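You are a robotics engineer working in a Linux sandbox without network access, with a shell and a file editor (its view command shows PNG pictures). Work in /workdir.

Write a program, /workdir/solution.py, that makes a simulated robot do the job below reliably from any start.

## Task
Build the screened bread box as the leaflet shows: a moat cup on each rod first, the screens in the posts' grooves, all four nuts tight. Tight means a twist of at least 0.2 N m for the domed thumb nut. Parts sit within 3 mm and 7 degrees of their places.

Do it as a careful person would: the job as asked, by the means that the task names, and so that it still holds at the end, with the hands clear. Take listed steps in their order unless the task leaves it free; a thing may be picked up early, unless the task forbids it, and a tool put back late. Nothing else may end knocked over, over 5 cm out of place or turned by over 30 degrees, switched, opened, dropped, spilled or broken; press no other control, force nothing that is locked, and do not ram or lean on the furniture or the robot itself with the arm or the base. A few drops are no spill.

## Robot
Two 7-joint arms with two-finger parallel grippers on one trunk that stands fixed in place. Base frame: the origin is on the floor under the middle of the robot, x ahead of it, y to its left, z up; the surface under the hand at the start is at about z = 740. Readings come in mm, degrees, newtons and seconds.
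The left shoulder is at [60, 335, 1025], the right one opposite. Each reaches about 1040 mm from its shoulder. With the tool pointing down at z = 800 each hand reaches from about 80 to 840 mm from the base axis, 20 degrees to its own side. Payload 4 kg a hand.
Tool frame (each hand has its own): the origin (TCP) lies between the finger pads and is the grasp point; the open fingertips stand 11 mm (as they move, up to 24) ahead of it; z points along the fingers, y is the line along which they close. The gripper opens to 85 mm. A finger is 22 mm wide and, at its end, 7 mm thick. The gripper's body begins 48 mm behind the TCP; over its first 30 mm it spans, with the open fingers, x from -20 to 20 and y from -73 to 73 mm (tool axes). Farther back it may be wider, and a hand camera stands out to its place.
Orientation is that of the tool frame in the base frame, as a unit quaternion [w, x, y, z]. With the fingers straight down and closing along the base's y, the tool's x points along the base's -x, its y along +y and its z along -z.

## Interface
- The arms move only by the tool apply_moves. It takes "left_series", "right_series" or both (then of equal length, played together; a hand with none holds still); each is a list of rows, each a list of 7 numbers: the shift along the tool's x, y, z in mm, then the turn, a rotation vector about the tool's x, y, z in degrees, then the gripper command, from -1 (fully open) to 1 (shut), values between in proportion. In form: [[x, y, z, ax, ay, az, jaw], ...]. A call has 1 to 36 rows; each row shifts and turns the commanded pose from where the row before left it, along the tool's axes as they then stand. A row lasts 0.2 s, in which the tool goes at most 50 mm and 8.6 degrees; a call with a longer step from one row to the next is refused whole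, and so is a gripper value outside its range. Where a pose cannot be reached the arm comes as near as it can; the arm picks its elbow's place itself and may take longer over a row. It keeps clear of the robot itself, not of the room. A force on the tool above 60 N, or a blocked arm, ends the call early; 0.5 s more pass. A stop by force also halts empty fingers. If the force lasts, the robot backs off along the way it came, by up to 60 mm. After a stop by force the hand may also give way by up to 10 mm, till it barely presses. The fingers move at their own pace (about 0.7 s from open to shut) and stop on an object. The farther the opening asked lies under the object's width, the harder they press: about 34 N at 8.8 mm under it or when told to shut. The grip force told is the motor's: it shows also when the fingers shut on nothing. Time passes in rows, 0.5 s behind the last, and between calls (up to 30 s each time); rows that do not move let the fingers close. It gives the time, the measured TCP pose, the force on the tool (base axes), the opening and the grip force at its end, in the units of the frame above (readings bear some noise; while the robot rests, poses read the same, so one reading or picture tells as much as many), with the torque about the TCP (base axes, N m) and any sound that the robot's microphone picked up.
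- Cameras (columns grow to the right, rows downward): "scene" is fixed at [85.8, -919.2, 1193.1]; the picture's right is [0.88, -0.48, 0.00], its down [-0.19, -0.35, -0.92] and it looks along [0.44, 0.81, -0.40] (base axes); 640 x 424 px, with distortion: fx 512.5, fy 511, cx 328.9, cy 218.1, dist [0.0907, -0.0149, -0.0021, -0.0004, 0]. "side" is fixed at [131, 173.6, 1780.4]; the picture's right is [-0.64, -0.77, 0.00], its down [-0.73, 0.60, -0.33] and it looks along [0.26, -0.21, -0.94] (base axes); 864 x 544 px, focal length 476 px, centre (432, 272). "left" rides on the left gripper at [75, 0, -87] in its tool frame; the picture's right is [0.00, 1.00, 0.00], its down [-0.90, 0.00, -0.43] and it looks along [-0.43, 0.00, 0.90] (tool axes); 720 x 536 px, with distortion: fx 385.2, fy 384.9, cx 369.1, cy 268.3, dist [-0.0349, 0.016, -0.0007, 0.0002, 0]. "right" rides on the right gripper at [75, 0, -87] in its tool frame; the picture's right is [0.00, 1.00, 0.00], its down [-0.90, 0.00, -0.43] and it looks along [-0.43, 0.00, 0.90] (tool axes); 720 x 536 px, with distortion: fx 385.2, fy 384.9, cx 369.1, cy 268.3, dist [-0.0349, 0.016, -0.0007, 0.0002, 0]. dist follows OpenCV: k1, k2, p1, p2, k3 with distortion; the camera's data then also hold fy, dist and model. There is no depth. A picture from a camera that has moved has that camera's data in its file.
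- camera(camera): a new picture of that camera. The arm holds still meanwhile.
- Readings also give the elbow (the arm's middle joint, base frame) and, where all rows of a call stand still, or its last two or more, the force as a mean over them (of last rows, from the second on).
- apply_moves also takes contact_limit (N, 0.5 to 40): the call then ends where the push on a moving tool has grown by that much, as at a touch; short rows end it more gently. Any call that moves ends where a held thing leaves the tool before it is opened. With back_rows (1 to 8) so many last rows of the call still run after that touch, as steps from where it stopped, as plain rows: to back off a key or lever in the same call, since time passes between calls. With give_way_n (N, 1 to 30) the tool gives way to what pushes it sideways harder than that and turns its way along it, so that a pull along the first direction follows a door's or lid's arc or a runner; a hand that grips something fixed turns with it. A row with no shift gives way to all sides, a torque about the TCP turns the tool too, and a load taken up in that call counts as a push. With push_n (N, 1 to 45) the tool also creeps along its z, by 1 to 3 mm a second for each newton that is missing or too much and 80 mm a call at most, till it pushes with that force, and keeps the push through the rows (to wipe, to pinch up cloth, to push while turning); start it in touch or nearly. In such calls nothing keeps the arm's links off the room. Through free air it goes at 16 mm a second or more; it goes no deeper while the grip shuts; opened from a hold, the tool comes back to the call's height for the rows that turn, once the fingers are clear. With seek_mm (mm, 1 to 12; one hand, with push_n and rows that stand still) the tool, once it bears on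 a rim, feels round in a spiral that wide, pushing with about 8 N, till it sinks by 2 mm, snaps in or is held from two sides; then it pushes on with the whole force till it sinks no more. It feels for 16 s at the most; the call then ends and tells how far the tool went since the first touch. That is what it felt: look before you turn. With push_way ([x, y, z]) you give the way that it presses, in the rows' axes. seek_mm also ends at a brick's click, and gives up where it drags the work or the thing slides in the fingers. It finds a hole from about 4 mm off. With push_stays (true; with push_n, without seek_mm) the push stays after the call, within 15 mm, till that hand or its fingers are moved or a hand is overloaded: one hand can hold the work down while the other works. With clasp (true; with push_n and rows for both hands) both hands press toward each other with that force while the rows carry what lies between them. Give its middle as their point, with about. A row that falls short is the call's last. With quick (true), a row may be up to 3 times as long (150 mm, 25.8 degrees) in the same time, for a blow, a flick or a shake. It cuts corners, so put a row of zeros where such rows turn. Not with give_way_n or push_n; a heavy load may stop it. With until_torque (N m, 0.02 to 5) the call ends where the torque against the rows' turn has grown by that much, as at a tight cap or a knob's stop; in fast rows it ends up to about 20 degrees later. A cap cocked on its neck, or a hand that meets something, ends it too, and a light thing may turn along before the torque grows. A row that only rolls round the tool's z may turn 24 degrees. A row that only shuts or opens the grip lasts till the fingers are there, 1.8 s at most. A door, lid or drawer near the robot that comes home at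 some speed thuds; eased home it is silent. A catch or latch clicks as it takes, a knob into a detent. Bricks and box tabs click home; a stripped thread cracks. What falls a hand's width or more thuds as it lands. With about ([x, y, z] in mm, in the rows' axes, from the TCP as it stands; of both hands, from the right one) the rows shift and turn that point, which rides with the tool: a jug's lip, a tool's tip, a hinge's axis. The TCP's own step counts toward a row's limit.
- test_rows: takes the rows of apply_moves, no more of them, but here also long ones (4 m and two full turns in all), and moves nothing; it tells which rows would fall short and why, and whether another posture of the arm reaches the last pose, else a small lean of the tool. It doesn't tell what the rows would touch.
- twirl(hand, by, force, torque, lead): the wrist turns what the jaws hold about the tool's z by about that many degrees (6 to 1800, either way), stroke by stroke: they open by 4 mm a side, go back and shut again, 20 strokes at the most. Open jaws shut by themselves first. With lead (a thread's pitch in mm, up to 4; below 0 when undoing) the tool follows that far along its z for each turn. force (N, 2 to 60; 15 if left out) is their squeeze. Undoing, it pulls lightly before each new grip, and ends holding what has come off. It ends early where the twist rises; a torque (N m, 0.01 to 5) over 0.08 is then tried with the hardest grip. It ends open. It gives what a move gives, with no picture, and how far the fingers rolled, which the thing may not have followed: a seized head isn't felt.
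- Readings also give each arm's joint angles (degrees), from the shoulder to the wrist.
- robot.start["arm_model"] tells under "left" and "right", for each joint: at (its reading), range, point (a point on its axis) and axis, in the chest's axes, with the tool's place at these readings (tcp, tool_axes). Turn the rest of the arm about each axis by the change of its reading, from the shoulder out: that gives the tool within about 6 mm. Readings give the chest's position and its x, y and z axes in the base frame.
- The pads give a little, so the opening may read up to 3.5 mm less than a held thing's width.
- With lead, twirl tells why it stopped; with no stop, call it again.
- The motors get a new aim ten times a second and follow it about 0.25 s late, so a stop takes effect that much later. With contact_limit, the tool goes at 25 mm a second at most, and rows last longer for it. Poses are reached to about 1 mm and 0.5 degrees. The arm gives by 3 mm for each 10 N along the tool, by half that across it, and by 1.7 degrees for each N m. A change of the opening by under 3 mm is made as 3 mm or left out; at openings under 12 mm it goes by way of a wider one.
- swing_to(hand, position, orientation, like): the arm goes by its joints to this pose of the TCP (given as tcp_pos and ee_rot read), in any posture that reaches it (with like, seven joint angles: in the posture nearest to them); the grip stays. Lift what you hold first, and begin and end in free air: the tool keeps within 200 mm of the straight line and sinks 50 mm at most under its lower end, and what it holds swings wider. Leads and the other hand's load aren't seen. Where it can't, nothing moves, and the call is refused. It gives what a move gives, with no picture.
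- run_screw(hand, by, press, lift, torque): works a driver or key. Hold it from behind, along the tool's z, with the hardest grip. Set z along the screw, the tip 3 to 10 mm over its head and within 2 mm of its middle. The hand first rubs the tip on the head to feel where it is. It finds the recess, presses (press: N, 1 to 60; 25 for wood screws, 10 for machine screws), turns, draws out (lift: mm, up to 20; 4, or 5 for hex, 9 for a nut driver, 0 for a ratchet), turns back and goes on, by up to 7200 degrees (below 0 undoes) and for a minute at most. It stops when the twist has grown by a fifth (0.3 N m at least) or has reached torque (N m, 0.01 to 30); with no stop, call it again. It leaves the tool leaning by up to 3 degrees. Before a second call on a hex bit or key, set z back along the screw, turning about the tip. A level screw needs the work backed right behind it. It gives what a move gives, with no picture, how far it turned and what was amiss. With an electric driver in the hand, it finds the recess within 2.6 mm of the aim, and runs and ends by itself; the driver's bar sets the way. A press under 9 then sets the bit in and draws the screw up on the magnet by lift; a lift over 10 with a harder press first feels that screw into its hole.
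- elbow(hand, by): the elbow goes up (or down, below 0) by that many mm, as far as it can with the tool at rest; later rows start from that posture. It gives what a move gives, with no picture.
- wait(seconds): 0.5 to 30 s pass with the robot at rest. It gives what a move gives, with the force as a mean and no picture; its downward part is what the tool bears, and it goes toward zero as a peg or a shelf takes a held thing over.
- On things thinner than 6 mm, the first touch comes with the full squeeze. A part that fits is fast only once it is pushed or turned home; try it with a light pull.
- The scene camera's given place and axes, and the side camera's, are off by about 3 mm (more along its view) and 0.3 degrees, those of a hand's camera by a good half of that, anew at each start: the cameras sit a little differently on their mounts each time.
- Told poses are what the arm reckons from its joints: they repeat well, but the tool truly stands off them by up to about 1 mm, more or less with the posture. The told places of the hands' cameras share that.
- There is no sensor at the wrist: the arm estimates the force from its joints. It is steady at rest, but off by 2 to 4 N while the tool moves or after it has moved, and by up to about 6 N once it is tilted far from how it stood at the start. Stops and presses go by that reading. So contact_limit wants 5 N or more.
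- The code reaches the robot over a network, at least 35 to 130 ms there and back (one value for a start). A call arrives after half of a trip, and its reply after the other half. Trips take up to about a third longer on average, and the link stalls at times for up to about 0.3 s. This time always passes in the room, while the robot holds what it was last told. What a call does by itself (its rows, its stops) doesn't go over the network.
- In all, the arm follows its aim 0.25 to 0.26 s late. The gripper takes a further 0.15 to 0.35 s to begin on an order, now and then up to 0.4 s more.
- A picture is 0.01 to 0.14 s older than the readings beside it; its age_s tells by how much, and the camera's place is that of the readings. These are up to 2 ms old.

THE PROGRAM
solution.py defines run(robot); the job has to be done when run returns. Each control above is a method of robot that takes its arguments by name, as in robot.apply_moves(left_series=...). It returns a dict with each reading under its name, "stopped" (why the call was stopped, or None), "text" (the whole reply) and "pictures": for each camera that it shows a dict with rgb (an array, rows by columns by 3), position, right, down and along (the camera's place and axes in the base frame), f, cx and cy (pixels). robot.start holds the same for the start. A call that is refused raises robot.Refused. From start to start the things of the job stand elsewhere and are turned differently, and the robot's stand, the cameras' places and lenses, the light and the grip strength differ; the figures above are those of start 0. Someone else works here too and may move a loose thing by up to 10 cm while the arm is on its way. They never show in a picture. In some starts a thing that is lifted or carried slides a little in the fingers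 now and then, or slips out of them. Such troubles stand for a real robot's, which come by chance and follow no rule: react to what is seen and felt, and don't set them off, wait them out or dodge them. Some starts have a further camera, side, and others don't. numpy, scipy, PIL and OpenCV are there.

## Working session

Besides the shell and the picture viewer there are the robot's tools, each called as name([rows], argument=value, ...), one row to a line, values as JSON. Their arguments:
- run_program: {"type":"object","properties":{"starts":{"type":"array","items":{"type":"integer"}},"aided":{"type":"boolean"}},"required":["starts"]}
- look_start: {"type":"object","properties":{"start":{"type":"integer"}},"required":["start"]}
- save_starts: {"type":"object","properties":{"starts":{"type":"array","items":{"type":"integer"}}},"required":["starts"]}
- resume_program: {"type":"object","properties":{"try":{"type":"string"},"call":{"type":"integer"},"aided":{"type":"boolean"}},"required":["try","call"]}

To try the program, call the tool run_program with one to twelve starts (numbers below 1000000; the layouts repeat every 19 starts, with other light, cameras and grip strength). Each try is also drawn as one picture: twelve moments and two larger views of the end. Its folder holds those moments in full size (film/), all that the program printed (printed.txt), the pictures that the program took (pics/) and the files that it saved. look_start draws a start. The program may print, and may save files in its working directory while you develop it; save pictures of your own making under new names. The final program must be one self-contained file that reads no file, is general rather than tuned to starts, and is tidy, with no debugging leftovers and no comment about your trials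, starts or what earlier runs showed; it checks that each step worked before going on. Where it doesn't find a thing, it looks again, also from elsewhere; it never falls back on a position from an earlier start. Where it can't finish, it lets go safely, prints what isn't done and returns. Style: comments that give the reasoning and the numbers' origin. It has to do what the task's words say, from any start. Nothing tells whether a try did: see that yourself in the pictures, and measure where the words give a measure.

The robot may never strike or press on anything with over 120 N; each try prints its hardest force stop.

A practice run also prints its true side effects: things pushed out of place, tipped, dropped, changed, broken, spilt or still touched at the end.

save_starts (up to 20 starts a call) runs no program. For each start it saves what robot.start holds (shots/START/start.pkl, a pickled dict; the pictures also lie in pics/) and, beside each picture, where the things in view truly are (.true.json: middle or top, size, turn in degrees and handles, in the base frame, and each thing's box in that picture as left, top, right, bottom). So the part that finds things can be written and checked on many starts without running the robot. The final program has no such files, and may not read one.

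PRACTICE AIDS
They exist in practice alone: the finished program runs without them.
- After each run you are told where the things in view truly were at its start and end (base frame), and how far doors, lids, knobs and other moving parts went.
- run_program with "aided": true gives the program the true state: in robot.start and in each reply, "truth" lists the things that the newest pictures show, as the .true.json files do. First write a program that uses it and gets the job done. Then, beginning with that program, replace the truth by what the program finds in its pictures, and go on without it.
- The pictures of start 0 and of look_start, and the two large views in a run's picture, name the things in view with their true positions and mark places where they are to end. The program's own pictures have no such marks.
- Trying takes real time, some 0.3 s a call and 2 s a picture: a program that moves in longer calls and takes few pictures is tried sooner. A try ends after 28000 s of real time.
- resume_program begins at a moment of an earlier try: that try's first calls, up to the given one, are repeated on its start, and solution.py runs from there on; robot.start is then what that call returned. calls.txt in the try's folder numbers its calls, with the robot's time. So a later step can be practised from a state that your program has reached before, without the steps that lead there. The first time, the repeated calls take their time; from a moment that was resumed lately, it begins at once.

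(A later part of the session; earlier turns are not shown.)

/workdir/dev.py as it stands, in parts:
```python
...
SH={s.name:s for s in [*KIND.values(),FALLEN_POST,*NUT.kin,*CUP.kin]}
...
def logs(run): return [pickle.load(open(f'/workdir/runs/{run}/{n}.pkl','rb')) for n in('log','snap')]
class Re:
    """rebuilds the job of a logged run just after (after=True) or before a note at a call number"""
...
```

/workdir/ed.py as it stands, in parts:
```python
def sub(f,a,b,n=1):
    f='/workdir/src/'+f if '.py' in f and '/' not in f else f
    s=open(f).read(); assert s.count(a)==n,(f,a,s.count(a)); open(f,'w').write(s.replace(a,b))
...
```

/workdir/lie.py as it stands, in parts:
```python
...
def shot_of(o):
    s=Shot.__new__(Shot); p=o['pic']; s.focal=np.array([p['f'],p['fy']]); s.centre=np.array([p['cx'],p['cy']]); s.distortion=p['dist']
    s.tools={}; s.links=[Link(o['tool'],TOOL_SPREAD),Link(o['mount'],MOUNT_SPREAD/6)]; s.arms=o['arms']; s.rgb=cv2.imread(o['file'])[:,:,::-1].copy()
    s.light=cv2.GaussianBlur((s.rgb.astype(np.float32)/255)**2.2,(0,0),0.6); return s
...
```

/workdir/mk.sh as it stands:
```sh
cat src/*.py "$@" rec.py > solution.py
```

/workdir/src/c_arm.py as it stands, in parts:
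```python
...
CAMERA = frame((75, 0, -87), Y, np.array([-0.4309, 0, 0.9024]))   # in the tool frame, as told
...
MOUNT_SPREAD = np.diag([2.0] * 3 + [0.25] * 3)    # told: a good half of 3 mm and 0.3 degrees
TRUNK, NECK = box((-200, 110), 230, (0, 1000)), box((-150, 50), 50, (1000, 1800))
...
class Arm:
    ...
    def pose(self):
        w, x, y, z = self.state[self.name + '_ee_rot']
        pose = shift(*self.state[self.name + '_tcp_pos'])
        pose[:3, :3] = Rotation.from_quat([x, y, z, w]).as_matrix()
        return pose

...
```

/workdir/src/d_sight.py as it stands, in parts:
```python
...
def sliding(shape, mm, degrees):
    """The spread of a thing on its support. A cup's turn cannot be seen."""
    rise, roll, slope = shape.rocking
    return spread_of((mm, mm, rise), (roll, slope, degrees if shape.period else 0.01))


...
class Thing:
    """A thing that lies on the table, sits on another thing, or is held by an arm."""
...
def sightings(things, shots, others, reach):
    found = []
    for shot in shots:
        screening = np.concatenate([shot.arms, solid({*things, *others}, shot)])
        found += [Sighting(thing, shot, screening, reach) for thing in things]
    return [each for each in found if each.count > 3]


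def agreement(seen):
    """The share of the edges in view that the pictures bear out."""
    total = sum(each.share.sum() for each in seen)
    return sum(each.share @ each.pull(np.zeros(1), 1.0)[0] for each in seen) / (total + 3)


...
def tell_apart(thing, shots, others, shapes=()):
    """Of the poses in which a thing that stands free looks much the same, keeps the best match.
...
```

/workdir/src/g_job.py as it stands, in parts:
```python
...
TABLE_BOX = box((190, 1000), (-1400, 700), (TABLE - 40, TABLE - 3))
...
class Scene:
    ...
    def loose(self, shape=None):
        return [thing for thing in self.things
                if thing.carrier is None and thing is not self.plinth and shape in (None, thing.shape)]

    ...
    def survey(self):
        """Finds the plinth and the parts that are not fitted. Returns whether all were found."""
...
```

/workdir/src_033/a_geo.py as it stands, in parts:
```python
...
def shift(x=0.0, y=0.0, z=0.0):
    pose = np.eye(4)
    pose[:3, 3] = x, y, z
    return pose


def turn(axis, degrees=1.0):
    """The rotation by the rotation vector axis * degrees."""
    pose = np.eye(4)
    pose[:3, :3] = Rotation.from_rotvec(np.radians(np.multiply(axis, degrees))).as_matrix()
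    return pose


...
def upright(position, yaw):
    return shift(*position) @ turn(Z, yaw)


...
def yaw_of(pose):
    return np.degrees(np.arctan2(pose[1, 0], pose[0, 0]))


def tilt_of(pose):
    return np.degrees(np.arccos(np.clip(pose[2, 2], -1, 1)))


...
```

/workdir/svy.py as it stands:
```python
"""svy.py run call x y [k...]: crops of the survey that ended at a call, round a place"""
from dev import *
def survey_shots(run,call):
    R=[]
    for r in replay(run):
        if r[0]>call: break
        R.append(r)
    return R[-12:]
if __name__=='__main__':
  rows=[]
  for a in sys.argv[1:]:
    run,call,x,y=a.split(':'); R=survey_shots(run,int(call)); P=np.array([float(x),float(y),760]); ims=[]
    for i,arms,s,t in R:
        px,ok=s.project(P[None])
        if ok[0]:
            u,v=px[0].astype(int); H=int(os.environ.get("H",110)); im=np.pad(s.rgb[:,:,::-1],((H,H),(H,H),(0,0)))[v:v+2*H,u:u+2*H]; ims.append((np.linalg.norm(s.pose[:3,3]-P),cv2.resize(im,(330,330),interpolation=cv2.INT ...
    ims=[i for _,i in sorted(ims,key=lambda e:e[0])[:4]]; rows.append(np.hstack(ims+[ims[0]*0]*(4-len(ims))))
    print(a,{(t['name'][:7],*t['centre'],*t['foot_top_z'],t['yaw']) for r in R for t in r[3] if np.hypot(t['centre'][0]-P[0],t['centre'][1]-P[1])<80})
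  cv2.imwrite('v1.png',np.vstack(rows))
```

```bash
cd /workdir; sed -n 670,770p src/g_job.py; head -20 dev.py; cat lie.py | head -30; cat regress.py | head -40; cat par.sh
```

```text
            post.link.pose = post.seat
        arm.go(raised(arm.aim, HIGH))

    def screw_down(self, arm, nut, poses):
        """Turns the nut between the fingers stroke by stroke, with the hardest grip. The arm's
        reading of the twist is off by up to 0.25 N m now and then, so one stop says little and
        it takes four in a row. Weak fingers slip on a tight nut without any stop."""
        turns = stops = 0
        while stops < 4 and turns < NUTS.short / PITCH + 3:
            arm.grasp(nut, NUTS.grips[0].width)
            stopped = arm.move(*poses[1:], until_torque=1.5 * TIGHT)
            stops, reached = (stops + 1) * bool(stopped), nearest(poses, arm.aim)
            turns += reached * STROKE_ROW / 360
            arm.grip(36)
            note('stroke', turns=round(turns, 1), stops=stops, w=arm.width)
            arm.go(*poses[reached::-1])

    def tighten(self, number):
        """A stroke turns the nut's star by whole points, so that the pads always meet it alike.
        It keeps the height of a nut 2 mm over its seat; the pads are long enough for all others."""
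        nut, seat = self.seated[NUTS][number], NUTS.seats[number]

        def level():
            return upright((*nut.pose[:2, 3], TABLE + NUT_SEAT + 2), yaw_of(nut.pose))

        plan = plan_strokes(self.arms, level(), NUTS.grips, NUT.spins, (108, 72), self.obstacles(nut), self.doubts)
        if not plan:
            raise Trouble('no hand finds room to turn a nut')
        arm, joints, grip, spin, sweep = plan
        note('way', what='strokes', arm=arm.name, seat=number, grip=NUTS.grips.index(grip), sweep=sweep)

        def stroke():
            return [arm.aim_for(pose) for pose in stroking(level() @ spin, grip, sweep)]

        self.travel(arm, joints)
        arm.go(shift(z=45) @ stroke()[0], opening=grip.opening)
        nut.link = Link(nut.link.pose, spread_of(0.7, (1, 1, 5)))
        if not self.measure(nut, [arm]):
            raise Trouble('a nut is not to be seen on its rod')
        poses = stroke()
        arm.follow([(poses[0], grip.opening)], 10)
        # From now on the nut is looked for at any turn, and at any height on its thread.
        nut.link = Link(shift(z=1.5) @ seat, spread_of((0.5, 0.5, 2.5), (0.5, 0.5, 10)))
        self.screw_down(arm, nut, poses)
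        # The views from the two ends of a stroke together tell its height.
        arm.go(*poses[1:])
        first = arm.look()
        arm.go(*poses[-2::-1])
        seen = self.measure(nut, [arm], earlier=[first])
        arm.go(raised(arm.aim, HIGH))
        nut.seat, gap = nut.link.pose, (nut.link.pose - seat)[2, 3]
        note('nut', gap=round(gap, 2), seen=seen)
        if not seen or gap > 2.5:
            raise Trouble('a nut is not down on the roof')
        self.tight.add(number)

    def build(self):
        """Goes on from wherever the work stands."""
        for step in LEAFLET:
            if step is FLOORS and not self.seated[FLOORS]:
                self.clear_nuts()
            while step is ROOFS and len(self.squared) < 4:
                post = self.seated[POSTS][len(self.squared)]
                self.square(post)
                if abs(post.turned) > 6:
                    raise Trouble(f'a post is turned by {post.turned:.0f} degrees')
                self.squared.append(post)
            # Besides one round for each part there are some for a new plan or for setting one aside.
            for _ in range(4 * len(step.seats)):
                if len(self.seated[step]) < len(step.seats):
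                    self.fit_part(step)
            if len(self.seated[step]) < len(step.seats):
                raise Trouble(f'the {step.shape.name} step makes no headway')
        for number in 0, 2, 1, 3:        # crosswise, which keeps the roof level
            if number not in self.tight:
                self.tighten(number)

    def undone(self):
        missing = {step.shape.name: len(step.seats) - len(self.seated[step]) for step in LEAFLET}
        return [f'{count} x {name} to fit' for name, count in missing.items() if count] \
            + [f'{4 - len(self.tight)} x nut to tighten'] * (len(self.tight) < 4)


def run(robot):
    job = Job(robot)
    job.draw_in()
    for round_left in range(14, -1, -1):
        try:
            job.free_hands()
            if not (job.undone() and round_left):
                break
            if not job.survey():
                job.survey()
            job.build()
        except (Trouble, robot.Refused) as trouble:
            print(f'Trouble: {trouble}.')
            note('trouble', what=str(trouble)[:100])
            if job.leg:
                job.doubts[job.leg.arm, job.leg.grip] += 1
    print('Not done: ' + ', '.join(job.undone()) if job.undone() else 'The bread box is built.')
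import glob,pickle,json,time,sys,os
def note(*a,**k): pass
for _f in sorted(glob.glob('/workdir/'+os.environ.get('SRC','src')+'/*.py')): exec(compile(open(_f).read(),_f,'exec'))
np.set_printoptions(suppress=True,linewidth=170,precision=2)
KIND={'bread box plinth':PLINTH,'rimmed floor board':FLOOR,'green roof board':ROOF,'moat cup':CUP,'grooved post':POST,'long fly screen':LONG_SCREEN,'short fly screen':SHORT_SCREEN,'domed thumb nut':NUT}
class Fake:
    class Refused(Exception): pass
    def camera(s,camera): return s.reply
def replay(run,model_from=None):
    """yields (index, arms, shot, truth) for each camera call of a logged run"""
    d=f'/workdir/runs/{run}'; L=pickle.load(open(d+'/log.pkl','rb'))
    st=dict(L[0][2])
    if 'arm_model' not in st: st['arm_model']=pickle.load(open('/workdir/shots/0/start.pkl','rb'))['arm_model']
    fk=Fake(); arms={n:Arm(fk,n,st) for n in('left','right')}
    arms['left'].other,arms['right'].other=arms['right'],arms['left']
    files={c:[f for f in sorted(glob.glob(f'{d}/pics/*_{c}.png'),key=lambda f:int(f.split('/')[-1].split('_')[0])) if '/000_' not in f] for c in arms}
    for i,(n,k,r) in enumerate(L):
        if n=='camera':
            c=k['camera']
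            if c not in arms: continue
from dev import *
D=pickle.load(open('closeset.pkl','rb'))
class A: pass
def shot_of(o):
    s=Shot.__new__(Shot); p=o['pic']; s.focal=np.array([p['f'],p['fy']]); s.centre=np.array([p['cx'],p['cy']]); s.distortion=p['dist']
    s.tools={}; s.links=[Link(o['tool'],TOOL_SPREAD),Link(o['mount'],MOUNT_SPREAD/6)]; s.arms=o['arms']; s.rgb=cv2.imread(o['file'])[:,:,::-1].copy()
    s.light=cv2.GaussianBlur((s.rgb.astype(np.float32)/255)**2.2,(0,0),0.6); return s
if __name__=='__main__':
  kind=sys.argv[1]; res=[]
  for o in D:
    if o['name']!=kind: continue
    s=shot_of(o); others=[Thing(SH[n],p,np.eye(6)) for n,p in o['others']]; whole=SH[kind]
    level=min((740,756,770,776,796,909,915),key=lambda z:abs(z-o['pose'][2,3]))
    start=upright((*o['pose'][:2,3],level),yaw_of(o['pose'])); row=[]
    for shape in whole.kin:
        best=[]
        for ch in shape.lookalikes:
            t=Thing(shape,start@ch,np.eye(6)); search(t.link,[t],[s],others,sliding(shape,2,12))
            seen=sightings([t],[s],others,3); n=sum(e.share.sum() for e in seen); best.append((agreement(seen),n,t.pose))
        row.append(best)
    res.append((o['run'],o['call'],row))
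  pickle.dump(res,open(f'lie_{kind}.pkl','wb'))
from dev import *
out=[]
def terr(r,t):
    c=[(np.array(x['centre'])-moved(t.pose,np.array([0,0,t.shape.height/2])),x) for x in r.truth if KIND.get(x['name']) is t.shape]
    return min(c,key=lambda e:np.linalg.norm(e[0])) if c else (None,None)
for run in sys.argv[2:]:
  for d in sorted(glob.glob('runs/'+run)):
    run=d[5:]; L,S=logs(run); last=None
    for k,s in enumerate(S):
        if s['tag']!='measure' or s['part'] is None or not k: continue
        n,p,c=s['things'][s['part']]
        if c not in('left','right') or len(s['cams'])!=2 or p[2,3]<900 or p[2,3]>1000 or len(S[k-1]['things'])!=len(s['things']): continue
        r=Re(run,s['call'],after=False,tag='measure'); r.live()
        try: ok=bool(r.job.measure(r.part,r.eyes))
        except Trouble as e: ok=str(e)
        a,ta=terr(r,r.part); b,tb=terr(r,r.job.plinth)
        seen=sightings([r.part],r.last,r.job.things,3)
        out.append(dict(run=run,call=s['call'],name=n,ok=ok,err=None if a is None or b is None or np.linalg.norm(a)>30 else (a-b)[:2],diff=difference(r.part.pose,p),match=[(e.count,agreement([e])) for e in seen],
            yaw=None if a is None or b is None else wrap((ta['yaw']-yaw_of(r.part.pose))-(tb['yaw']-yaw_of(r.job.plinth.pose)),90)))
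pickle.dump(out,open(sys.argv[1],'wb'))
#!/bin/sh
# par.sh script "args 1" "args 2"
export OMP_NUM_THREADS=1 OPENBLAS_NUM_THREADS=1
python3 $1 $2 > o1.txt 2>&1 &
python3 $1 $3 > o2.txt 2>&1
wait; cat o1.txt o2.txt
```

```bash
cd /workdir; cat > t.py <<'E'
from lie import *
import collections
kind=sys.argv[1]; C=collections.Counter(); t0=time.time()
for o in D:
    if o['name']!=kind: continue
    s=shot_of(o); others=[Thing(SH[n],p,np.eye(6)) for n,p in o['others']]; whole=SH[kind]
    level=min((740,756,770,776,796,909,915),key=lambda z:abs(z-o['pose'][2,3]))
    t=Thing(whole,upright((*o['pose'][:2,3],level),yaw_of(o['pose'])),sliding(whole,1,3))
    tell_apart(t,[s],others,whole.kin)
    C[t.shape.name]+=1
    if t.shape is not whole or o['run'][-2:] in('71','75','61') and kind=='nut': print(o['run'],o['call'],t.shape.name,t.pose[:3,3].round(),round(yaw_of(t.pose)),round(agreement(sightings([t],[s],others,3)),2))
print(C,time.time()-t0)
E
sh par.sh t.py nut cup
```

```text
033_start61 640 nut [422. -37. 740.] -3 0.61
033_start61 665 nut [369.  66. 740.] -12 0.51
033_start61 690 nut [457. 130. 740.] 9 0.69
033_start61 728 nut on edge [444. 131. 740.] -171 0.46
033_start61 852 nut [346. -22. 740.] -2 0.72
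033_start61 933 nut on its side [674. -86. 910.] -63 0.46
033_start61 971 nut on its side [675. -89. 909.] -53 0.47
033_start61 1065 nut on its side [677. -85. 909.] -33 0.49
033_start71 595 nut [335. 146. 740.] -15 0.6
033_start71 620 nut [337.  36. 740.] 16 0.62
033_start71 646 nut [369. -13. 740.] 16 0.45
033_start71 684 nut upside down [365.  26. 740.] 2 0.42
033_start71 840 nut upside down [365.  26. 740.] 2 0.46
033_start71 942 nut upside down [366.  26. 740.] 2 0.54
033_start71 1166 nut upside down [364.  28. 740.] 2 0.47
033_start71 1322 nut upside down [362.  26. 740.] 3 0.55
033_start71 1481 nut upside down [363.  28. 740.] 3 0.62
033_start71 1576 nut [284.  37. 740.] 14 0.54
033_start71 1602 nut upside down [364.  27. 740.] 4 0.47
033_start71 1817 nut upside down [361.  26. 740.] 4 0.56
033_start75 652 nut [289. 165. 740.] -4 0.58
033_start75 677 nut [277.  32. 740.] 2 0.62
033_start75 702 nut [ 282. -144.  740.] -4 0.61
033_start75 741 nut upside down [ 255. -178.  739.] -3 0.57
033_start75 951 nut upside down [ 257. -175.  740.] -2 0.53
033_start75 1149 nut upside down [ 258. -174.  740.] -2 0.57
033_start75 1190 nut upside down [251.  46. 740.] -12 0.39
033_start75 1399 nut upside down [252.  43. 740.] -12 0.55
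033_start75 1438 nut upside down [248.  43. 740.] -9 0.47
033_start75 1650 nut [295. 375. 740.] -14 0.65
033_start75 1675 nut upside down [247.  41. 740.] -10 0.44
033_start75 1882 nut upside down [248.  40. 740.] -10 0.42
033_start75 2092 nut upside down [248.  42. 740.] -10 0.57
033_start75 2200 nut upside down [248.  45. 740.] -10 0.46
033_start75 2392 nut upside down [246.  44. 740.] -7 0.34
Counter({'nut': 97, 'nut upside down': 19, 'nut on its side': 3, 'nut on edge': 1}) 55.607683181762695
030_start50 64 cup on its side [ 495. -183.  740.] -147 0.24
033_start71 123 cup on its side [ 356. -284.  740.] 32 0.06
Counter({'cup': 133, 'cup on its side': 2}) 81.72691202163696
```

```bash
cd /workdir; cat resurvey.py; cat > t2.py <<'E'
from dev import *
for a in sys.argv[1:]:
    run,call=a.split(':'); call=int(call)
    L,S=logs(run)
    if call==0: call=[s['call'] for s in S if s['tag']=='survey'][0]
    first=call==[s['call'] for s in S if s['tag']=='survey'][0]
    r=Re(run,call,True,'survey'); job=r.job
    old=[(t.shape.name,t.pose) for t in job.loose()]
    if first:
        job.things=[]; job.plinth=None; job.fixtures={'table': [TABLE_BOX], 'robot': [TRUNK, NECK]}
        for arm in job.arms: arm.mount.pose=arm.mount.expected=CAMERA; arm.mount.spread=MOUNT_SPREAD
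    job.look_around=lambda:r.shots
    t0=time.process_time(); ok=job.survey(); dt=time.process_time()-t0
    new=[(t.shape.name,t.pose,agreement(sightings([t],r.shots,job.things,3))) for t in job.loose()]
    same=lambda n,p,o,q:n==o and np.linalg.norm(p[:3,3]-q[:3,3])<4
    print(a,call,ok,f'{dt:.0f}s','NEW',[(n,p[:3,3].round().tolist(),round(yaw_of(p)),round(tilt_of(p)),round(float(m),2)) for n,p,m in new if not any(same(n,p,o,q) for o,q in old)],
      'GONE',[(o,q[:3,3].round().tolist()) for o,q in old if not any(same(n,p,o,q) for n,p,m in new)],flush=True)
E
sh par.sh t2.py "033_start57:457 033_start57:553 033_start61:725 033_start59:0 033_start62:0 033_start64:0" "033_start61:848 033_start61:902 033_start61:930 033_start66:0 033_start67:0 033_start70:0"
```

```text
"""resurvey.py run:call ...: redoes a later survey offline (nothing built)"""
from svy import *
for a in sys.argv[1:]:
    run,call=a.split(':'); R=survey_shots(run,int(call)); arms=R[0][1]; shots=[r[2] for r in R]
    S=[s for s in pickle.load(open(f'runs/{run}/snap.pkl','rb')) if s['tag']=='survey'][0]
    fk=Fake(); fk.start=pickle.load(open('shots/0/start.pkl','rb')); job=Job(fk); job.arms=[arms['left'],arms['right']]; job.fixtures=dict(S['fixtures'])
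    job.look_around=lambda:shots; t0=time.process_time(); ok=job.survey()
    T={(t['name'],*t['centre']) for r in R for t in r[3]}; out=[]
    for t in job.things:
        c=moved(t.pose,Z*t.shape.height/2); d=min([np.linalg.norm(c-x[1:]) for x in T if KIND[x[0]] is (POST if t.shape is FALLEN_POST else t.shape)] or [99])
        if t.shape not in(NUT,PLINTH,ROOF,FLOOR): out.append(f'{t.shape.name[:5]}:{d:.0f}'+(f'/t{tilt_of(t.pose):.0f}' if tilt_of(t.pose)>1 else '')+(f'@{c.round()}' if d>4 else '')+(f'~{agreement(sightings([t],shots,job.things,3)):.2f}' if t.shape in(POST,FALLEN_POST) else ''))
    print(a,ok,f'{time.process_time()-t0:.0f}s',*out,flush=True)
033_start57:457 457 True 22s NEW [('short screen', [460.0, 186.0, 742.0], -102, 65, 0.79)] GONE []
033_start57:553 553 True 23s NEW [('short screen', [460.0, 186.0, 742.0], -102, 66, 0.78)] GONE [('short screen', [515.0, -155.0, 746.0])]
033_start61:725 725 True 17s NEW [] GONE []
033_start59:0 31 True 69s NEW [] GONE []
033_start62:0 31 True 38s NEW [] GONE []
033_start64:0 31 True 74s NEW [] GONE []
033_start61:848 848 True 43s NEW [('nut on its side', [674.0, -87.0, 909.0], -63, 1, 0.48)] GONE [('nut', [566.0, -295.0, 739.0])]
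033_start61:902 902 True 49s NEW [('nut on its side', [674.0, -87.0, 909.0], -64, 1, 0.52)] GONE [('nut', [577.0, -175.0, 739.0])]
033_start61:930 930 True 44s NEW [('nut on its side', [674.0, -87.0, 908.0], -64, 3, 0.5)] GONE [('nut', [674.0, -86.0, 911.0])]
033_start66:0 31 True 74s NEW [] GONE []
033_start67:0 31 True 72s NEW [] GONE []
033_start70:0 31 True 39s NEW [] GONE []
```

```bash
cd /workdir; timeout 570 sh par.sh mock.py "0 1 2 3 4 5 6 7 8 9" "10 11 12 13 14 15 16 17 18"; cat o1.txt o2.txt | cut -c1-330
```

```text
Traceback (most recent call last):
  File "/workdir/mock.py", line 94, in <module>
    for n in map(int,sys.argv[1:]): play_(n)
                                    ~~~~~^^^
  File "/workdir/mock.py", line 79, in play_
    try: job.build(); break
         ~~~~~~~~~^^
  File "/workdir/src/g_job.py", line 740, in build
    self.fit_part(step)
    ~~~~~~~~~~~~~^^^^^^
  File "/workdir/src/g_job.py", line 614, in fit_part
    legs = parts[0].shape is step.shape and self.way_to_seat(step, parts, self.obstacles)
                                            ~~~~~~~~~~~~~~~~^^^^^^^^^^^^^^^^^^^^^^^^^^^^^
  File "/workdir/src/g_job.py", line 549, in way_to_seat
    return plan_way(self.arms, step, self.origins(parts, obstacles), goals, self.doubts)
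                                     ~~~~~~~~~~~~^^^^^^^^^^^^^^^^^^
  File "/workdir/src/g_job.py", line 541, in origins
    ends = [End(taking, part.pose @ spin, obstacles(part), spin, part) for part in parts for spin in part.spins]
                                                                                                     ^^^^^^^^^^
  File "/workdir/src/d_sight.py", line 63, in spins
    flips = [shift(z=104) @ turn(Y, 180)] * (self.shape.flat and self.fallen)
            ~~~~~~~~~~~~~~~~~~~~~~~~~~~~~~^~~~~~~~~~~~~~~~~~~~~~~~~~~~~~~~~~~
TypeError: can't multiply sequence by non-int of type 'numpy.bool'
Traceback (most recent call last):
  File "/workdir/mock.py", line 94, in <module>
    for n in map(int,sys.argv[1:]): play_(n)
                                    ~~~~~^^^
  File "/workdir/mock.py", line 79, in play_
    try: job.build(); break
         ~~~~~~~~~^^
  File "/workdir/src/g_job.py", line 740, in build
    self.fit_part(step)
    ~~~~~~~~~~~~~^^^^^^
  File "/workdir/src/g_job.py", line 614, in fit_part
    legs = parts[0].shape is step.shape and self.way_to_seat(step, parts, self.obstacles)
                                            ~~~~~~~~~~~~~~~~^^^^^^^^^^^^^^^^^^^^^^^^^^^^^
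  File "/workdir/src/g_job.py", line 549, in way_to_seat
    return plan_way(self.arms, step, self.origins(parts, obstacles), goals, self.doubts)
                                     ~~~~~~~~~~~~^^^^^^^^^^^^^^^^^^
  File "/workdir/src/g_job.py", line 541, in origins
    ends = [End(taking, part.pose @ spin, obstacles(part), spin, part) for part in parts for spin in part.spins]
                                                                                                     ^^^^^^^^^^
  File "/workdir/src/d_sight.py", line 63, in spins
    flips = [shift(z=104) @ turn(Y, 180)] * (self.shape.flat and self.fallen)
            ~~~~~~~~~~~~~~~~~~~~~~~~~~~~~~^~~~~~~~~~~~~~~~~~~~~~~~~~~~~~~~~~~
TypeError: can't multiply sequence by non-int of type 'numpy.bool'
Traceback (most recent call last):
  File "/workdir/mock.py", line 94, in <module>
    for n in map(int,sys.argv[1:]): play_(n)
                                    ~~~~~^^^
  File "/workdir/mock.py", line 79, in play_
    try: job.build(); break
         ~~~~~~~~~^^
  File "/workdir/src/g_job.py", line 740, in build
    self.fit_part(step)
    ~~~~~~~~~~~~~^^^^^^
  File "/workdir/src/g_job.py", line 614, in fit_part
    legs = parts[0].shape is step.shape and self.way_to_seat(step, parts, self.obstacles)
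                                            ~~~~~~~~~~~~~~~~^^^^^^^^^^^^^^^^^^^^^^^^^^^^^
  File "/workdir/src/g_job.py", line 549, in way_to_seat
    return plan_way(self.arms, step, self.origins(parts, obstacles), goals, self.doubts)
                                     ~~~~~~~~~~~~^^^^^^^^^^^^^^^^^^
  File "/workdir/src/g_job.py", line 541, in origins
    ends = [End(taking, part.pose @ spin, obstacles(part), spin, part) for part in parts for spin in part.spins]
                                                                                                     ^^^^^^^^^^
  File "/workdir/src/d_sight.py", line 63, in spins
    flips = [shift(z=104) @ turn(Y, 180)] * (self.shape.flat and self.fallen)
            ~~~~~~~~~~~~~~~~~~~~~~~~~~~~~~^~~~~~~~~~~~~~~~~~~~~~~~~~~~~~~~~~~
TypeError: can't multiply sequence by non-int of type 'numpy.bool'
Traceback (most recent call last):
  File "/workdir/mock.py", line 94, in <module>
    for n in map(int,sys.argv[1:]): play_(n)
                                    ~~~~~^^^
  File "/workdir/mock.py", line 79, in play_
    try: job.build(); break
         ~~~~~~~~~^^
  File "/workdir/src/g_job.py", line 740, in build
    self.fit_part(step)
    ~~~~~~~~~~~~~^^^^^^
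  File "/workdir/src/g_job.py", line 614, in fit_part
    legs = parts[0].shape is step.shape and self.way_to_seat(step, parts, self.obstacles)
                                            ~~~~~~~~~~~~~~~~^^^^^^^^^^^^^^^^^^^^^^^^^^^^^
  File "/workdir/src/g_job.py", line 549, in way_to_seat
    return plan_way(self.arms, step, self.origins(parts, obstacles), goals, self.doubts)
                                     ~~~~~~~~~~~~^^^^^^^^^^^^^^^^^^
  File "/workdir/src/g_job.py", line 541, in origins
    ends = [End(taking, part.pose @ spin, obstacles(part), spin, part) for part in parts for spin in part.spins]
                                                                                                     ^^^^^^^^^^
  File "/workdir/src/d_sight.py", line 63, in spins
    flips = [shift(z=104) @ turn(Y, 180)] * (self.shape.flat and self.fallen)
            ~~~~~~~~~~~~~~~~~~~~~~~~~~~~~~^~~~~~~~~~~~~~~~~~~~~~~~~~~~~~~~~~~
TypeError: can't multiply sequence by non-int of type 'numpy.bool'
```

```bash
cd /workdir; cat ed.py; python3 - <<'E'
from ed import *
sub('d_sight.py',"flips = [shift(z=104) @ turn(Y, 180)] * (self.shape.flat and self.fallen)","flips = [shift(z=104) @ turn(Y, 180)] if self.shape.flat and self.fallen else []")
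E
timeout 570 sh par.sh mock.py "0 1 2 3 4 5 6 7 8 9" "10 11 12 13 14 15 16 17 18" >/dev/null; cat o1.txt o2.txt | cut -c1-330
```

```text
def sub(f,a,b,n=1):
    f='/workdir/src/'+f if '.py' in f and '/' not in f else f
    s=open(f).read(); assert s.count(a)==n,(f,a,s.count(a)); open(f,'w').write(s.replace(a,b))
def between(f,a,b,new):
    f='/workdir/src/'+f; s=open(f).read(); i=s.index(a); j=s.index(b,i+1) if b else len(s); open(f,'w').write(s[:i]+new+s[j:])
0 t=2443 cpu=54 floor0:l-11 squar:r6 squar:r1 squar:l1 squar:l6 roof0:r-23 strok0:r0 strok2:l0 strok1:r0 strok3:l0
1 t=2438 cpu=51 floor0:l-9 squar:r0 squar:r0 squar:l1 squar:r2 roof0:r-19 strok0:r0 strok2:l0 strok1:r0 strok3:r0
2 t=2419 cpu=49 floor0:l-13 squar:r6 squar:r1 squar:l1 squar:l0 roof0:r-17 strok0:r0 strok2:l0 strok1:r0 strok3:l0
3 t=2415 cpu=47 floor0:l-5 squar:r6 squar:r1 squar:l1 squar:r2 roof0:r-22 strok0:r2 strok2:l0 strok1:r0 strok3:l2
4 t=2529 cpu=64 floorNone:l-9 over:r0 over:l-2 squar:r1 squar:l1 squar:r4 squar:l4 roofNone:r-11 over:l-6 strok0:r0 strok2:l4 strok1:l0 strok3:r2
5 t=2445 cpu=51 cupNone:l-12 floor0:l-11 squar:r6 squar:r1 squar:l0 squar:l0 roof0:r-20 strok0:r0 strok2:l0 strok1:r0 strok3:l2
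6 t=2415 cpu=47 floor0:l-9 squar:r0 squar:r1 squar:l1 squar:r2 roof0:r-19 strok0:r0 strok2:l0 strok1:r0 strok3:l2
7 t=2624 cpu=73 floorNone:l-13 over:r-1 over:l1 squar:r1 squar:l1 squar:l8 squar:l8 roofNone:r-13 over:l-7 strok0:r0 strok2:l2 strok1:l0 strok3:r2
8 t=2475 cpu=49 floor0:l-6 squar:l4 squar:r1 squar:l1 squar:l2 roof0:r-19 strok0:r2 strok2:l0 strok1:r0 strok3:l2
9 t=2435 cpu=52 floor0:l-8 squar:r0 squar:r1 squar:l1 squar:l0 roof0:r-20 strok0:r0 strok2:l0 strok1:r0 strok3:l0 [squar r move gap-1 arm40 ease30] [squar r move gap-10 arm40 ease26] [squar r move gap-19 arm40 ease22] [squar r swing gap-19 arm40 ease15]
10 t=2501 cpu=71 floorNone:l-12 over:r-1 over:l-6 squar:r1 squar:l0 squar:l0 squar:l2 roofNone:r-13 over:l-8 strok0:l0 strok2:l0 strok1:l0 strok3:l2
11 t=2513 cpu=54 cupNone:l-11 nutNone:r-4 floor0:l-15 squar:r0 squar:r1 squar:l0 squar:l0 roof0:r-16 strok0:r0 strok2:l0 strok1:r0 strok3:l2
12 t=2613 cpu=60 floorNone:l-8 over:r-14 postNone:r-4 squar:l4 squar:r1 squar:l1 squar:r4 roof0:r-16 strok0:r4 strok2:l0 strok1:r0 strok3:l4
13 t=2439 cpu=46 floor0:l-7 squar:r8 squar:r1 squar:l1 squar:l0 roof0:r-17 strok0:r2 strok2:l0 strok1:r0 strok3:l0
14 t=2570 cpu=56 cupNone:r-22 floorNone:l-13 over:r-4 squar:r7 squar:l1 squar:r8 squar:r0 roofNone:r-35 over:l-7 strok0:r0 strok2:r2 strok1:l0 strok3:r0
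15 t=2460 cpu=49 cupNone:l-11 floor0:l-26 squar:r6 squar:r1 squar:l1 squar:l0 roof0:r-20 strok0:r0 strok2:l0 strok1:r0 strok3:l0
16 t=2543 cpu=71 cupNone:r-15 floorNone:l-6 over:r-1 over:l2 squar:r1 squar:l1 squar:r2 squar:r8 roofNone:r-14 over:l-6 strok0:r0 strok2:r2 strok1:r0 strok3:r2
17 t=2458 cpu=57 floor0:l-11 postNone:l-8 squar:r2 squar:r1 squar:l1 squar:l2 roof0:r-13 strok0:r2 strok2:l0 strok1:r0 strok3:l2
18 t=2513 cpu=69 postNone:r-18 floorNone:l-15 over:r5 over:l-8 squar:r0 squar:r0 squar:l0 squar:l0 roof0:r-27 strok0:r0 strok2:l0 strok1:r0 strok3:l0
```

```bash
cd /workdir; V=1 timeout 300 python3 mock.py 9 2>&1 | grep -B2 -A1 HIT | cut -c1-330 | head -20
```

```text
turned {'by': np.float64(0.0)}
way {'what': 'square', 'arm': 'left', 'at': array([466.,  88., 796.]), 'grip': 1, 'turned': np.float64(5.0)}
HIT [ 443.03 -109.63  996.  ] [ 435.53 -119.63 1016.  ] 165.06926554670943 [[-50.0, 0.0, 1400.0], [100.0, 50.0, 400.0]] [40, 40, 40, 40, 40, 40, 40, 40, 40, 40, 40, 40, 40, 40, 40, 40]
HIT [ 428.03 -129.63 1036.  ] [ 420.53 -139.63 1056.  ] 165.06926554625434 [[-50.0, 0.0, 1400.0], [100.0, 50.0, 400.0]] [40, 40, 40, 40, 40, 40, 40, 40, 40, 40, 40, 40, 40, 40, 40, 40]
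HIT [ 413.03 -149.63 1076.  ] [ 405.53 -159.63 1096.  ] 165.06926554498872 [[-50.0, 0.0, 1400.0], [100.0, 50.0, 400.0]] [40, 40, 40, 40, 40, 40, 40, 40, 40, 40, 40, 40, 40, 40, 40, 40]
HIT [ 405.53 -159.63 1096.  ] [ 425.11 -498.39 1115.81] 179.998198242856 [[-50.0, 0.0, 1400.0], [100.0, 50.0, 400.0]] [40, 40, 40, 40, 40, 40, 40, 40, 40, 40, 40, 40, 40, 40, 40, 40]
turned {'by': np.float64(5.0)}
```

```bash
cd /workdir; cat mkres.py; cat nb.sh; W=150 sh nb.sh 033_start71 644 690; W=150 sh nb.sh 033_start61 688 730;  W=150 sh nb.sh 033_start75 700 745
```

```text
"""mkres.py run call: writes exp/state.py, which lets the dev build go on from that moment"""
from dev import *
run,call=sys.argv[1],int(sys.argv[2]); L,S=logs(run); st={}
for n,k,r in L[:call+1]:
    if 'refused' not in r: st.update(r)
st={k:v for k,v in st.items() if k not in('pictures','text','truth')}
sn=[s for s in S if s['call']<=call][-1]
data=dict(st=st,things=[(n,p.tolist(),c) for n,p,c in sn['things']],fixtures={k:np.array(v).tolist() for k,v in sn['fixtures'].items()},mounts=[m.tolist() for m in sn['mounts']])
open('exp/state.py','w').write('\n_D='+repr(json.loads(json.dumps(data)))+'''
_init=Job.__init__
def _resume(job,robot):
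    robot.start={**_D['st'],**robot.start}; robot.log[0]=('start',{},robot._slim(robot.start)); _init(job,robot)
    SH={s.name:s for s in [PLINTH,FALLEN_POST]+NUT.kin+CUP.kin+[x.shape for x in LEAFLET]}
    job.fixtures={k:np.array(v) for k,v in _D['fixtures'].items()}
    for a,m in zip(job.arms,_D['mounts']): a.mount=Link(np.array(m),MOUNT_SPREAD/6)
    for n,p,c in _D['things']:
        t=Thing(SH[n],np.array(p),sliding(SH[n],2,2))
        if c in('left','right'): continue
        job.things.append(t)
        if n=='plinth': job.plinth=t
        elif c=='plinth':
            t.carrier=job.plinth; t.link=Link(inv(job.plinth.pose)@np.array(p),spread_of(2,2))
            job.confirm([x for x in LEAFLET if x.shape is t.shape][0],t)
    if len(job.seated[SHORT_SCREENS])==2 and any(t.shape is ROOF for t in job.built()): job.squared=list(job.seated[POSTS].values())
Job.__init__=_resume
''')
#!/bin/sh
# nb.sh run from to [exclude]
awk -v a=$2 -v b=$3 '$1>=a && $1<=b' runs/$1/notes.txt | grep -vE " (${4:-STOP|close}) " | awk '{ $2=""; $3=""; $4=""; print }' | sed -e 's/stopped=stopped in row \([0-9]*\) ([a-z]* hand): the [a-z ]*/row\1 /' -e 's/  */ /g' -e 's/stopped=None//' -e 's/[()]//g' | cut -c1-${W:-140}
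650 trouble what=the left hand did not arrive: stopped in row 4 left hand: the held thing left the tool; the comman
681 survey plint556,-53,166 cup485,37,-89 cup660,-6,46 cup627,-142,61 floor556,-53,-14 roof556,-53,166 long 572,15,-14 long 539,-120,166 short643,-74,
681 way what=nut arm=right at=[365. 25. 740.] seat=3 to=[ 627. -142. 909.] worth=-4
690 measure match=[79, 0.7] built=[0.0] at=[365.4 26.5 953.6] tilt=0.5
690 sunk mm=0.2
694 trouble what=the right hand did not arrive: stopped in row 4 right hand: the held thing left the tool; the comm
725 survey plint616,-1,177 floor616,-2,177 roof616,-2,177 long 619,68,177 long 613,-71,177 short706,-5,-93 short527,3,-93 post703,-75,88 post529,73,-9
725 way what=nut arm=right at=[447. 132. 741.] seat=3 to=[703. -75. 909.] worth=-7
706 trouble what=the left hand did not arrive: stopped in row 4 left hand: the held thing left the tool; the comman
737 survey plint434,-49,-91 floor435,-49,-91 roof434,-48,-91 long 504,-50,-91 long 364,-48,-91 short435,41,179 short433,-138,179 post363,-138,-2 post5
737 way what=nut arm=left at=[ 256. -177. 740.] seat=2 to=[365. 42. 909.] worth=-10
```

```bash
cd /workdir; python3 mkres.py 033_start71 650; sh mk.sh exp/state.py; python3 -c "import ast;ast.parse(open('solution.py').read())"
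```

```text
(no output)
```

resume_program(try="033_start71", call=650, aided=true)

```text
start 71: the program ran to its end; ended at 2741 s after 600 calls; force stops 0; side effects: none; picture: runs/043_start71/film.png
truly, at the start (base frame, mm): bread box plinth middle [556.0, -53.0, 831.0], turned 166.0 degrees; rimmed floor board middle [555.0, 203.0, 768.0], turned -91.0 degrees; green roof board middle [566.0, -349.0, 769.0], turned -77.0 degrees; moat cup middle [317.0, -115.0, 756.0], turned -84.0 degrees; grooved post middle [387.0, -144.0, 792.0], turned -63.0 degrees; moat cup middle [356.0, -285.0, 756.0], turned -75.0 degrees; grooved post middle [358.0, -199.0, 792.0], turned 117.0 degrees; moat cup middle [342.0, -406.0, 756.0], turned -100.0 degrees; grooved post middle [381.0, -344.0, 792.0], turned -10.0 degrees; moat cup middle [340.0, -480.0, 756.0], turned -17.0 degrees; grooved post middle [425.0, -296.0, 792.0], turned -158.0 degrees; long fly screen middle [416.0, 260.0, 798.0], turned -80.0 degrees; long fly screen middle [383.0, 255.0, 798.0], turned -80.0 degrees; short fly screen middle [349.0, 249.0, 798.0], turned -80.0 degrees; short fly screen middle [316.0, 243.0, 798.0], turned -80.0 degrees; domed thumb nut middle [369.0, -12.0, 750.0], turned 159.0 degrees
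truly, at the end (base frame, mm): bread box plinth middle [556.0, -52.0, 831.0], turned 166.0 degrees; rimmed floor board middle [556.0, -52.0, 794.0], turned -14.0 degrees; green roof board middle [557.0, -53.0, 908.0], turned 166.0 degrees; moat cup middle [486.0, 38.0, 772.0], turned -68.0 degrees; grooved post middle [486.0, 38.0, 848.0], turned -104.0 degrees; moat cup middle [452.0, -97.0, 772.0], turned -93.0 degrees; grooved post middle [660.0, -6.0, 848.0], turned 166.0 degrees; moat cup middle [661.0, -6.0, 772.0], turned -128.0 degrees; grooved post middle [627.0, -141.0, 848.0], turned 74.0 degrees; moat cup middle [626.0, -142.0, 772.0], turned -7.0 degrees; grooved post middle [452.0, -97.0, 848.0], turned -14.0 degrees; long fly screen middle [573.0, 16.0, 848.0], turned -14.0 degrees; long fly screen middle [538.0, -119.0, 848.0], turned 166.0 degrees; short fly screen middle [643.0, -74.0, 848.0], turned -104.0 degrees; short fly screen middle [469.0, -30.0, 848.0], turned -104.0 degrees; domed thumb nut middle [452.0, -98.0, 919.0], turned 38.0 degrees
The bread box is built.
```

```bash
cd /workdir; W=170 sh nb.sh 043_start71 0 200 "STOP|stroke|line" | head -70
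```

```text
0 seated miss=[-0. 0. 0.] turned=0 tilt=0.0
0 seated miss=[-0.1 -0. -0. ] turned=0 tilt=0.1
0 seated miss=[0. 0. 0.] turned=0 tilt=0.0
0 seated miss=[ 0.4 0.1 -0. ] turned=0.0 tilt=0.0
0 seated miss=[-0.5 0.3 0.1] turned=0.1 tilt=0.2
0 seated miss=[ 0. 0.8 -0. ] turned=0.1 tilt=0.2
0 seated miss=[0. 0. 0.] turned=0.0 tilt=0.0
0 seated miss=[0. 0. 0.] turned=0.0 tilt=0.0
0 seated miss=[-0. -0.1 -0. ] turned=0.2 tilt=0.0
0 seated miss=[-0.1 -0.2 -0. ] turned=0.3 tilt=0.1
0 seated miss=[0. 0. 0.] turned=4.2 tilt=0.0
0 seated miss=[ 0.2 0.2 -0. ] turned=1.0 tilt=0.0
0 seated miss=[-0.2 -0.1 0. ] turned=3.7 tilt=0.0
0 seated miss=[ 0. -0.3 0. ] turned=0 tilt=0.0
0 seated miss=[ 0.2 -0.4 0.7] turned=0 tilt=2.1
0 seated miss=[ 0.5 -0.4 0.7] turned=0 tilt=0.9
33 survey plint556,-53,166 cup485,36,-89 cup660,-6,46 cup626,-143,61 floor555,-53,-14 roof556,-53,166 long 572,15,-14 long 538,-120,166 short643,-74,76 short468,-31,-104 
33 way what=nut arm=right at=[365. 25. 740.] seat=3 to=[ 626. -142. 909.] worth=-4
37 close near=['plin', 44, 0.76, 'cup', 113, 0.74, 'floo', 49, 0.79, 'shor', 17, 0.45, 'nut ', 118, 0.46, 'nut', 87, 0.53] at=[364.6 25.8 739.8] tilt=2.1
38 way what=nut arm=right at=[283. 36. 740.] seat=3 to=[ 627. -142. 909.] worth=-9
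41 close near=['plin', 4, 0.29, 'nut', 75, 0.57] at=[283.4 36.1 740. ] tilt=0.0
47 measure match=[78, 0.65] built=[0.0] at=[284.2 35. 954.4] tilt=0.2
47 sunk mm=0.0
51 measure match=[78, 0.66, 73, 0.61] built=[0.65, 0.62] at=[ 625.8 -143.6 954.1] tilt=0.5
54 measure match=[78, 0.56, 71, 0.61] built=[0.68, 0.62] at=[ 626.4 -143.4 926.2] tilt=0.4
58 measure match=[79, 0.49, 69, 0.57] built=[0.7, 0.6] at=[ 626.4 -143. 916.3] tilt=0.6
58 down height=7.4  force=[0.6, -1.1, -0.1]
61 measure match=[73, 0.5, 60, 0.5] built=[0.69, 0.61] at=[ 626.1 -143.3 915.6] tilt=0.4
61 down slid=6.8  force=[-0.7, 0.5, 2.2]
66 measure match=[76, 0.6, 104, 0.63] built=[0.65, 0.61] at=[ 626. -143.3 915.4] tilt=1.0
66 seated miss=[ 0.1 -0.5 0.5] turned=0 tilt=0.9
66 way what=nut upside down arm=left at=[365. 26. 740.] seat=None to=[ 336. -232. 754.] worth=-9
71 close near=['plin', 44, 0.61, 'cup', 5, 0.35, 'floo', 72, 0.8, 'shor', 49, 0.58, 'post', 64, 0.55, 'cup', 87, 0.66, 'nut ', 114, 0.51] at=[364. 25. 739.7] tilt=0.8
77 measure match=[124, 0.52] built=[0.0] at=[364. 24.7 951.5] tilt=1.5 true-est=[1. 1.6] foot=954.0 plinth=[0.5 2.2]
77 sunk mm=1.7
79 measure match=[124, 0.52] built=[0.0] at=[ 334.5 -233.9 954.5] tilt=90.5 true-est=[1.4 3.2] foot=936.0 plinth=[0.5 2.2]
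84 close near=['nut ', 89, 0.7] at=[ 339. -220.9 740.3] tilt=0.3 true-est=[1. 1.9] foot=736.0 plinth=[0.5 2.2]
85 way what=nut on its side arm=left at=[ 339. -221. 740.] seat=None to=[338. -73. 750.] worth=-8
88 close near=['nut ', 126, 0.49] at=[ 338.6 -221.2 740. ] tilt=2.0 true-est=[1.5 1.8] foot=736.0 plinth=[0.5 2.2]
89 way what=nut on its side arm=right at=[ 339. -221. 740.] seat=None to=[346. 89. 750.] worth=-26
93 close near=['plin', 90, 0.59, 'cup', 10, 0.5, 'floo', 66, 0.74, 'long', 14, 0.69, 'shor', 12, 0.39, 'post', 44, 0.52, 'cup', 135, 0.74, 'nut ', 97, 0.43] at=[ 339.5 -2
99 measure match=[99, 0.54] built=[0.0] at=[ 339.9 -220.6 952.6] tilt=1.1 true-est=[-0.8 1.5] foot=949.0 plinth=[0.1 1.5]
99 sunk mm=0.2
101 measure match=[98, 0.51] built=[0.0] at=[346.3 88.2 952.7] tilt=75.5 true-est=[-0.3 0.7] foot=941.0 plinth=[0.1 1.5]
106 close near=['plin', 25, 0.61, 'cup', 15, 0.56, 'nut', 101, 0.64] at=[347.1 74.1 740.2] tilt=0.0 true-est=[-1.1 0.9] foot=740.0 plinth=[0.4 1.5]
107 way what=nut arm=right at=[347. 74. 740.] seat=0 to=[ 452. -100. 909.] worth=-5
110 close near=['plin', 42, 0.57, 'cup', 80, 0.8, 'nut', 75, 0.63] at=[345.7 73.8 740.1] tilt=0.0 true-est=[0.3 1.2] foot=740.0 plinth=[-0.4 1.3]
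116 measure match=[78, 0.64] built=[0.0] at=[346.7 74. 953.9] tilt=0.8 true-est=[0.2 0.9] foot=953.0 plinth=[-0.4 1.3]
116 sunk mm=0.0
120 measure match=[73, 0.58, 49, 0.63] built=[0.68, 0.55] at=[ 449.8 -102.2 952.9] tilt=0.1 true-est=[1.2 1.2] foot=952.0 plinth=[0.8 1.9]
123 measure match=[78, 0.57, 47, 0.51] built=[0.68, 0.54] at=[ 450.8 -101.1 925.5] tilt=0.4 true-est=[1.2 1.1] foot=925.0 plinth=[0.7 1.9]
126 measure match=[76, 0.57, 46, 0.49] built=[0.67, 0.55] at=[ 451.1 -100.9 915.1] tilt=0.4 true-est=[1. 1.] foot=915.0 plinth=[0.4 1.2]
126 down height=5.9  force=[-1.1, -0.3, 4.4]
131 measure match=[82, 0.56, 96, 0.6] built=[0.7, 0.54] at=[ 451.2 -100.9 915.3] tilt=1.2 true-est=[0.8 1.1] foot=915.0 plinth=[0.6 1.2]
131 seated miss=[ 0.4 -0.2 0.1] turned=0 tilt=1.1
131 way what=strokes arm=right seat=0 grip=0 sweep=108
135 measure match=[79, 0.52] built=[0.71] at=[ 452.2 -100.1 915.5] tilt=0.7 true-est=[-0.2 0.3] foot=915.0 plinth=[-0.2 0.4]
```

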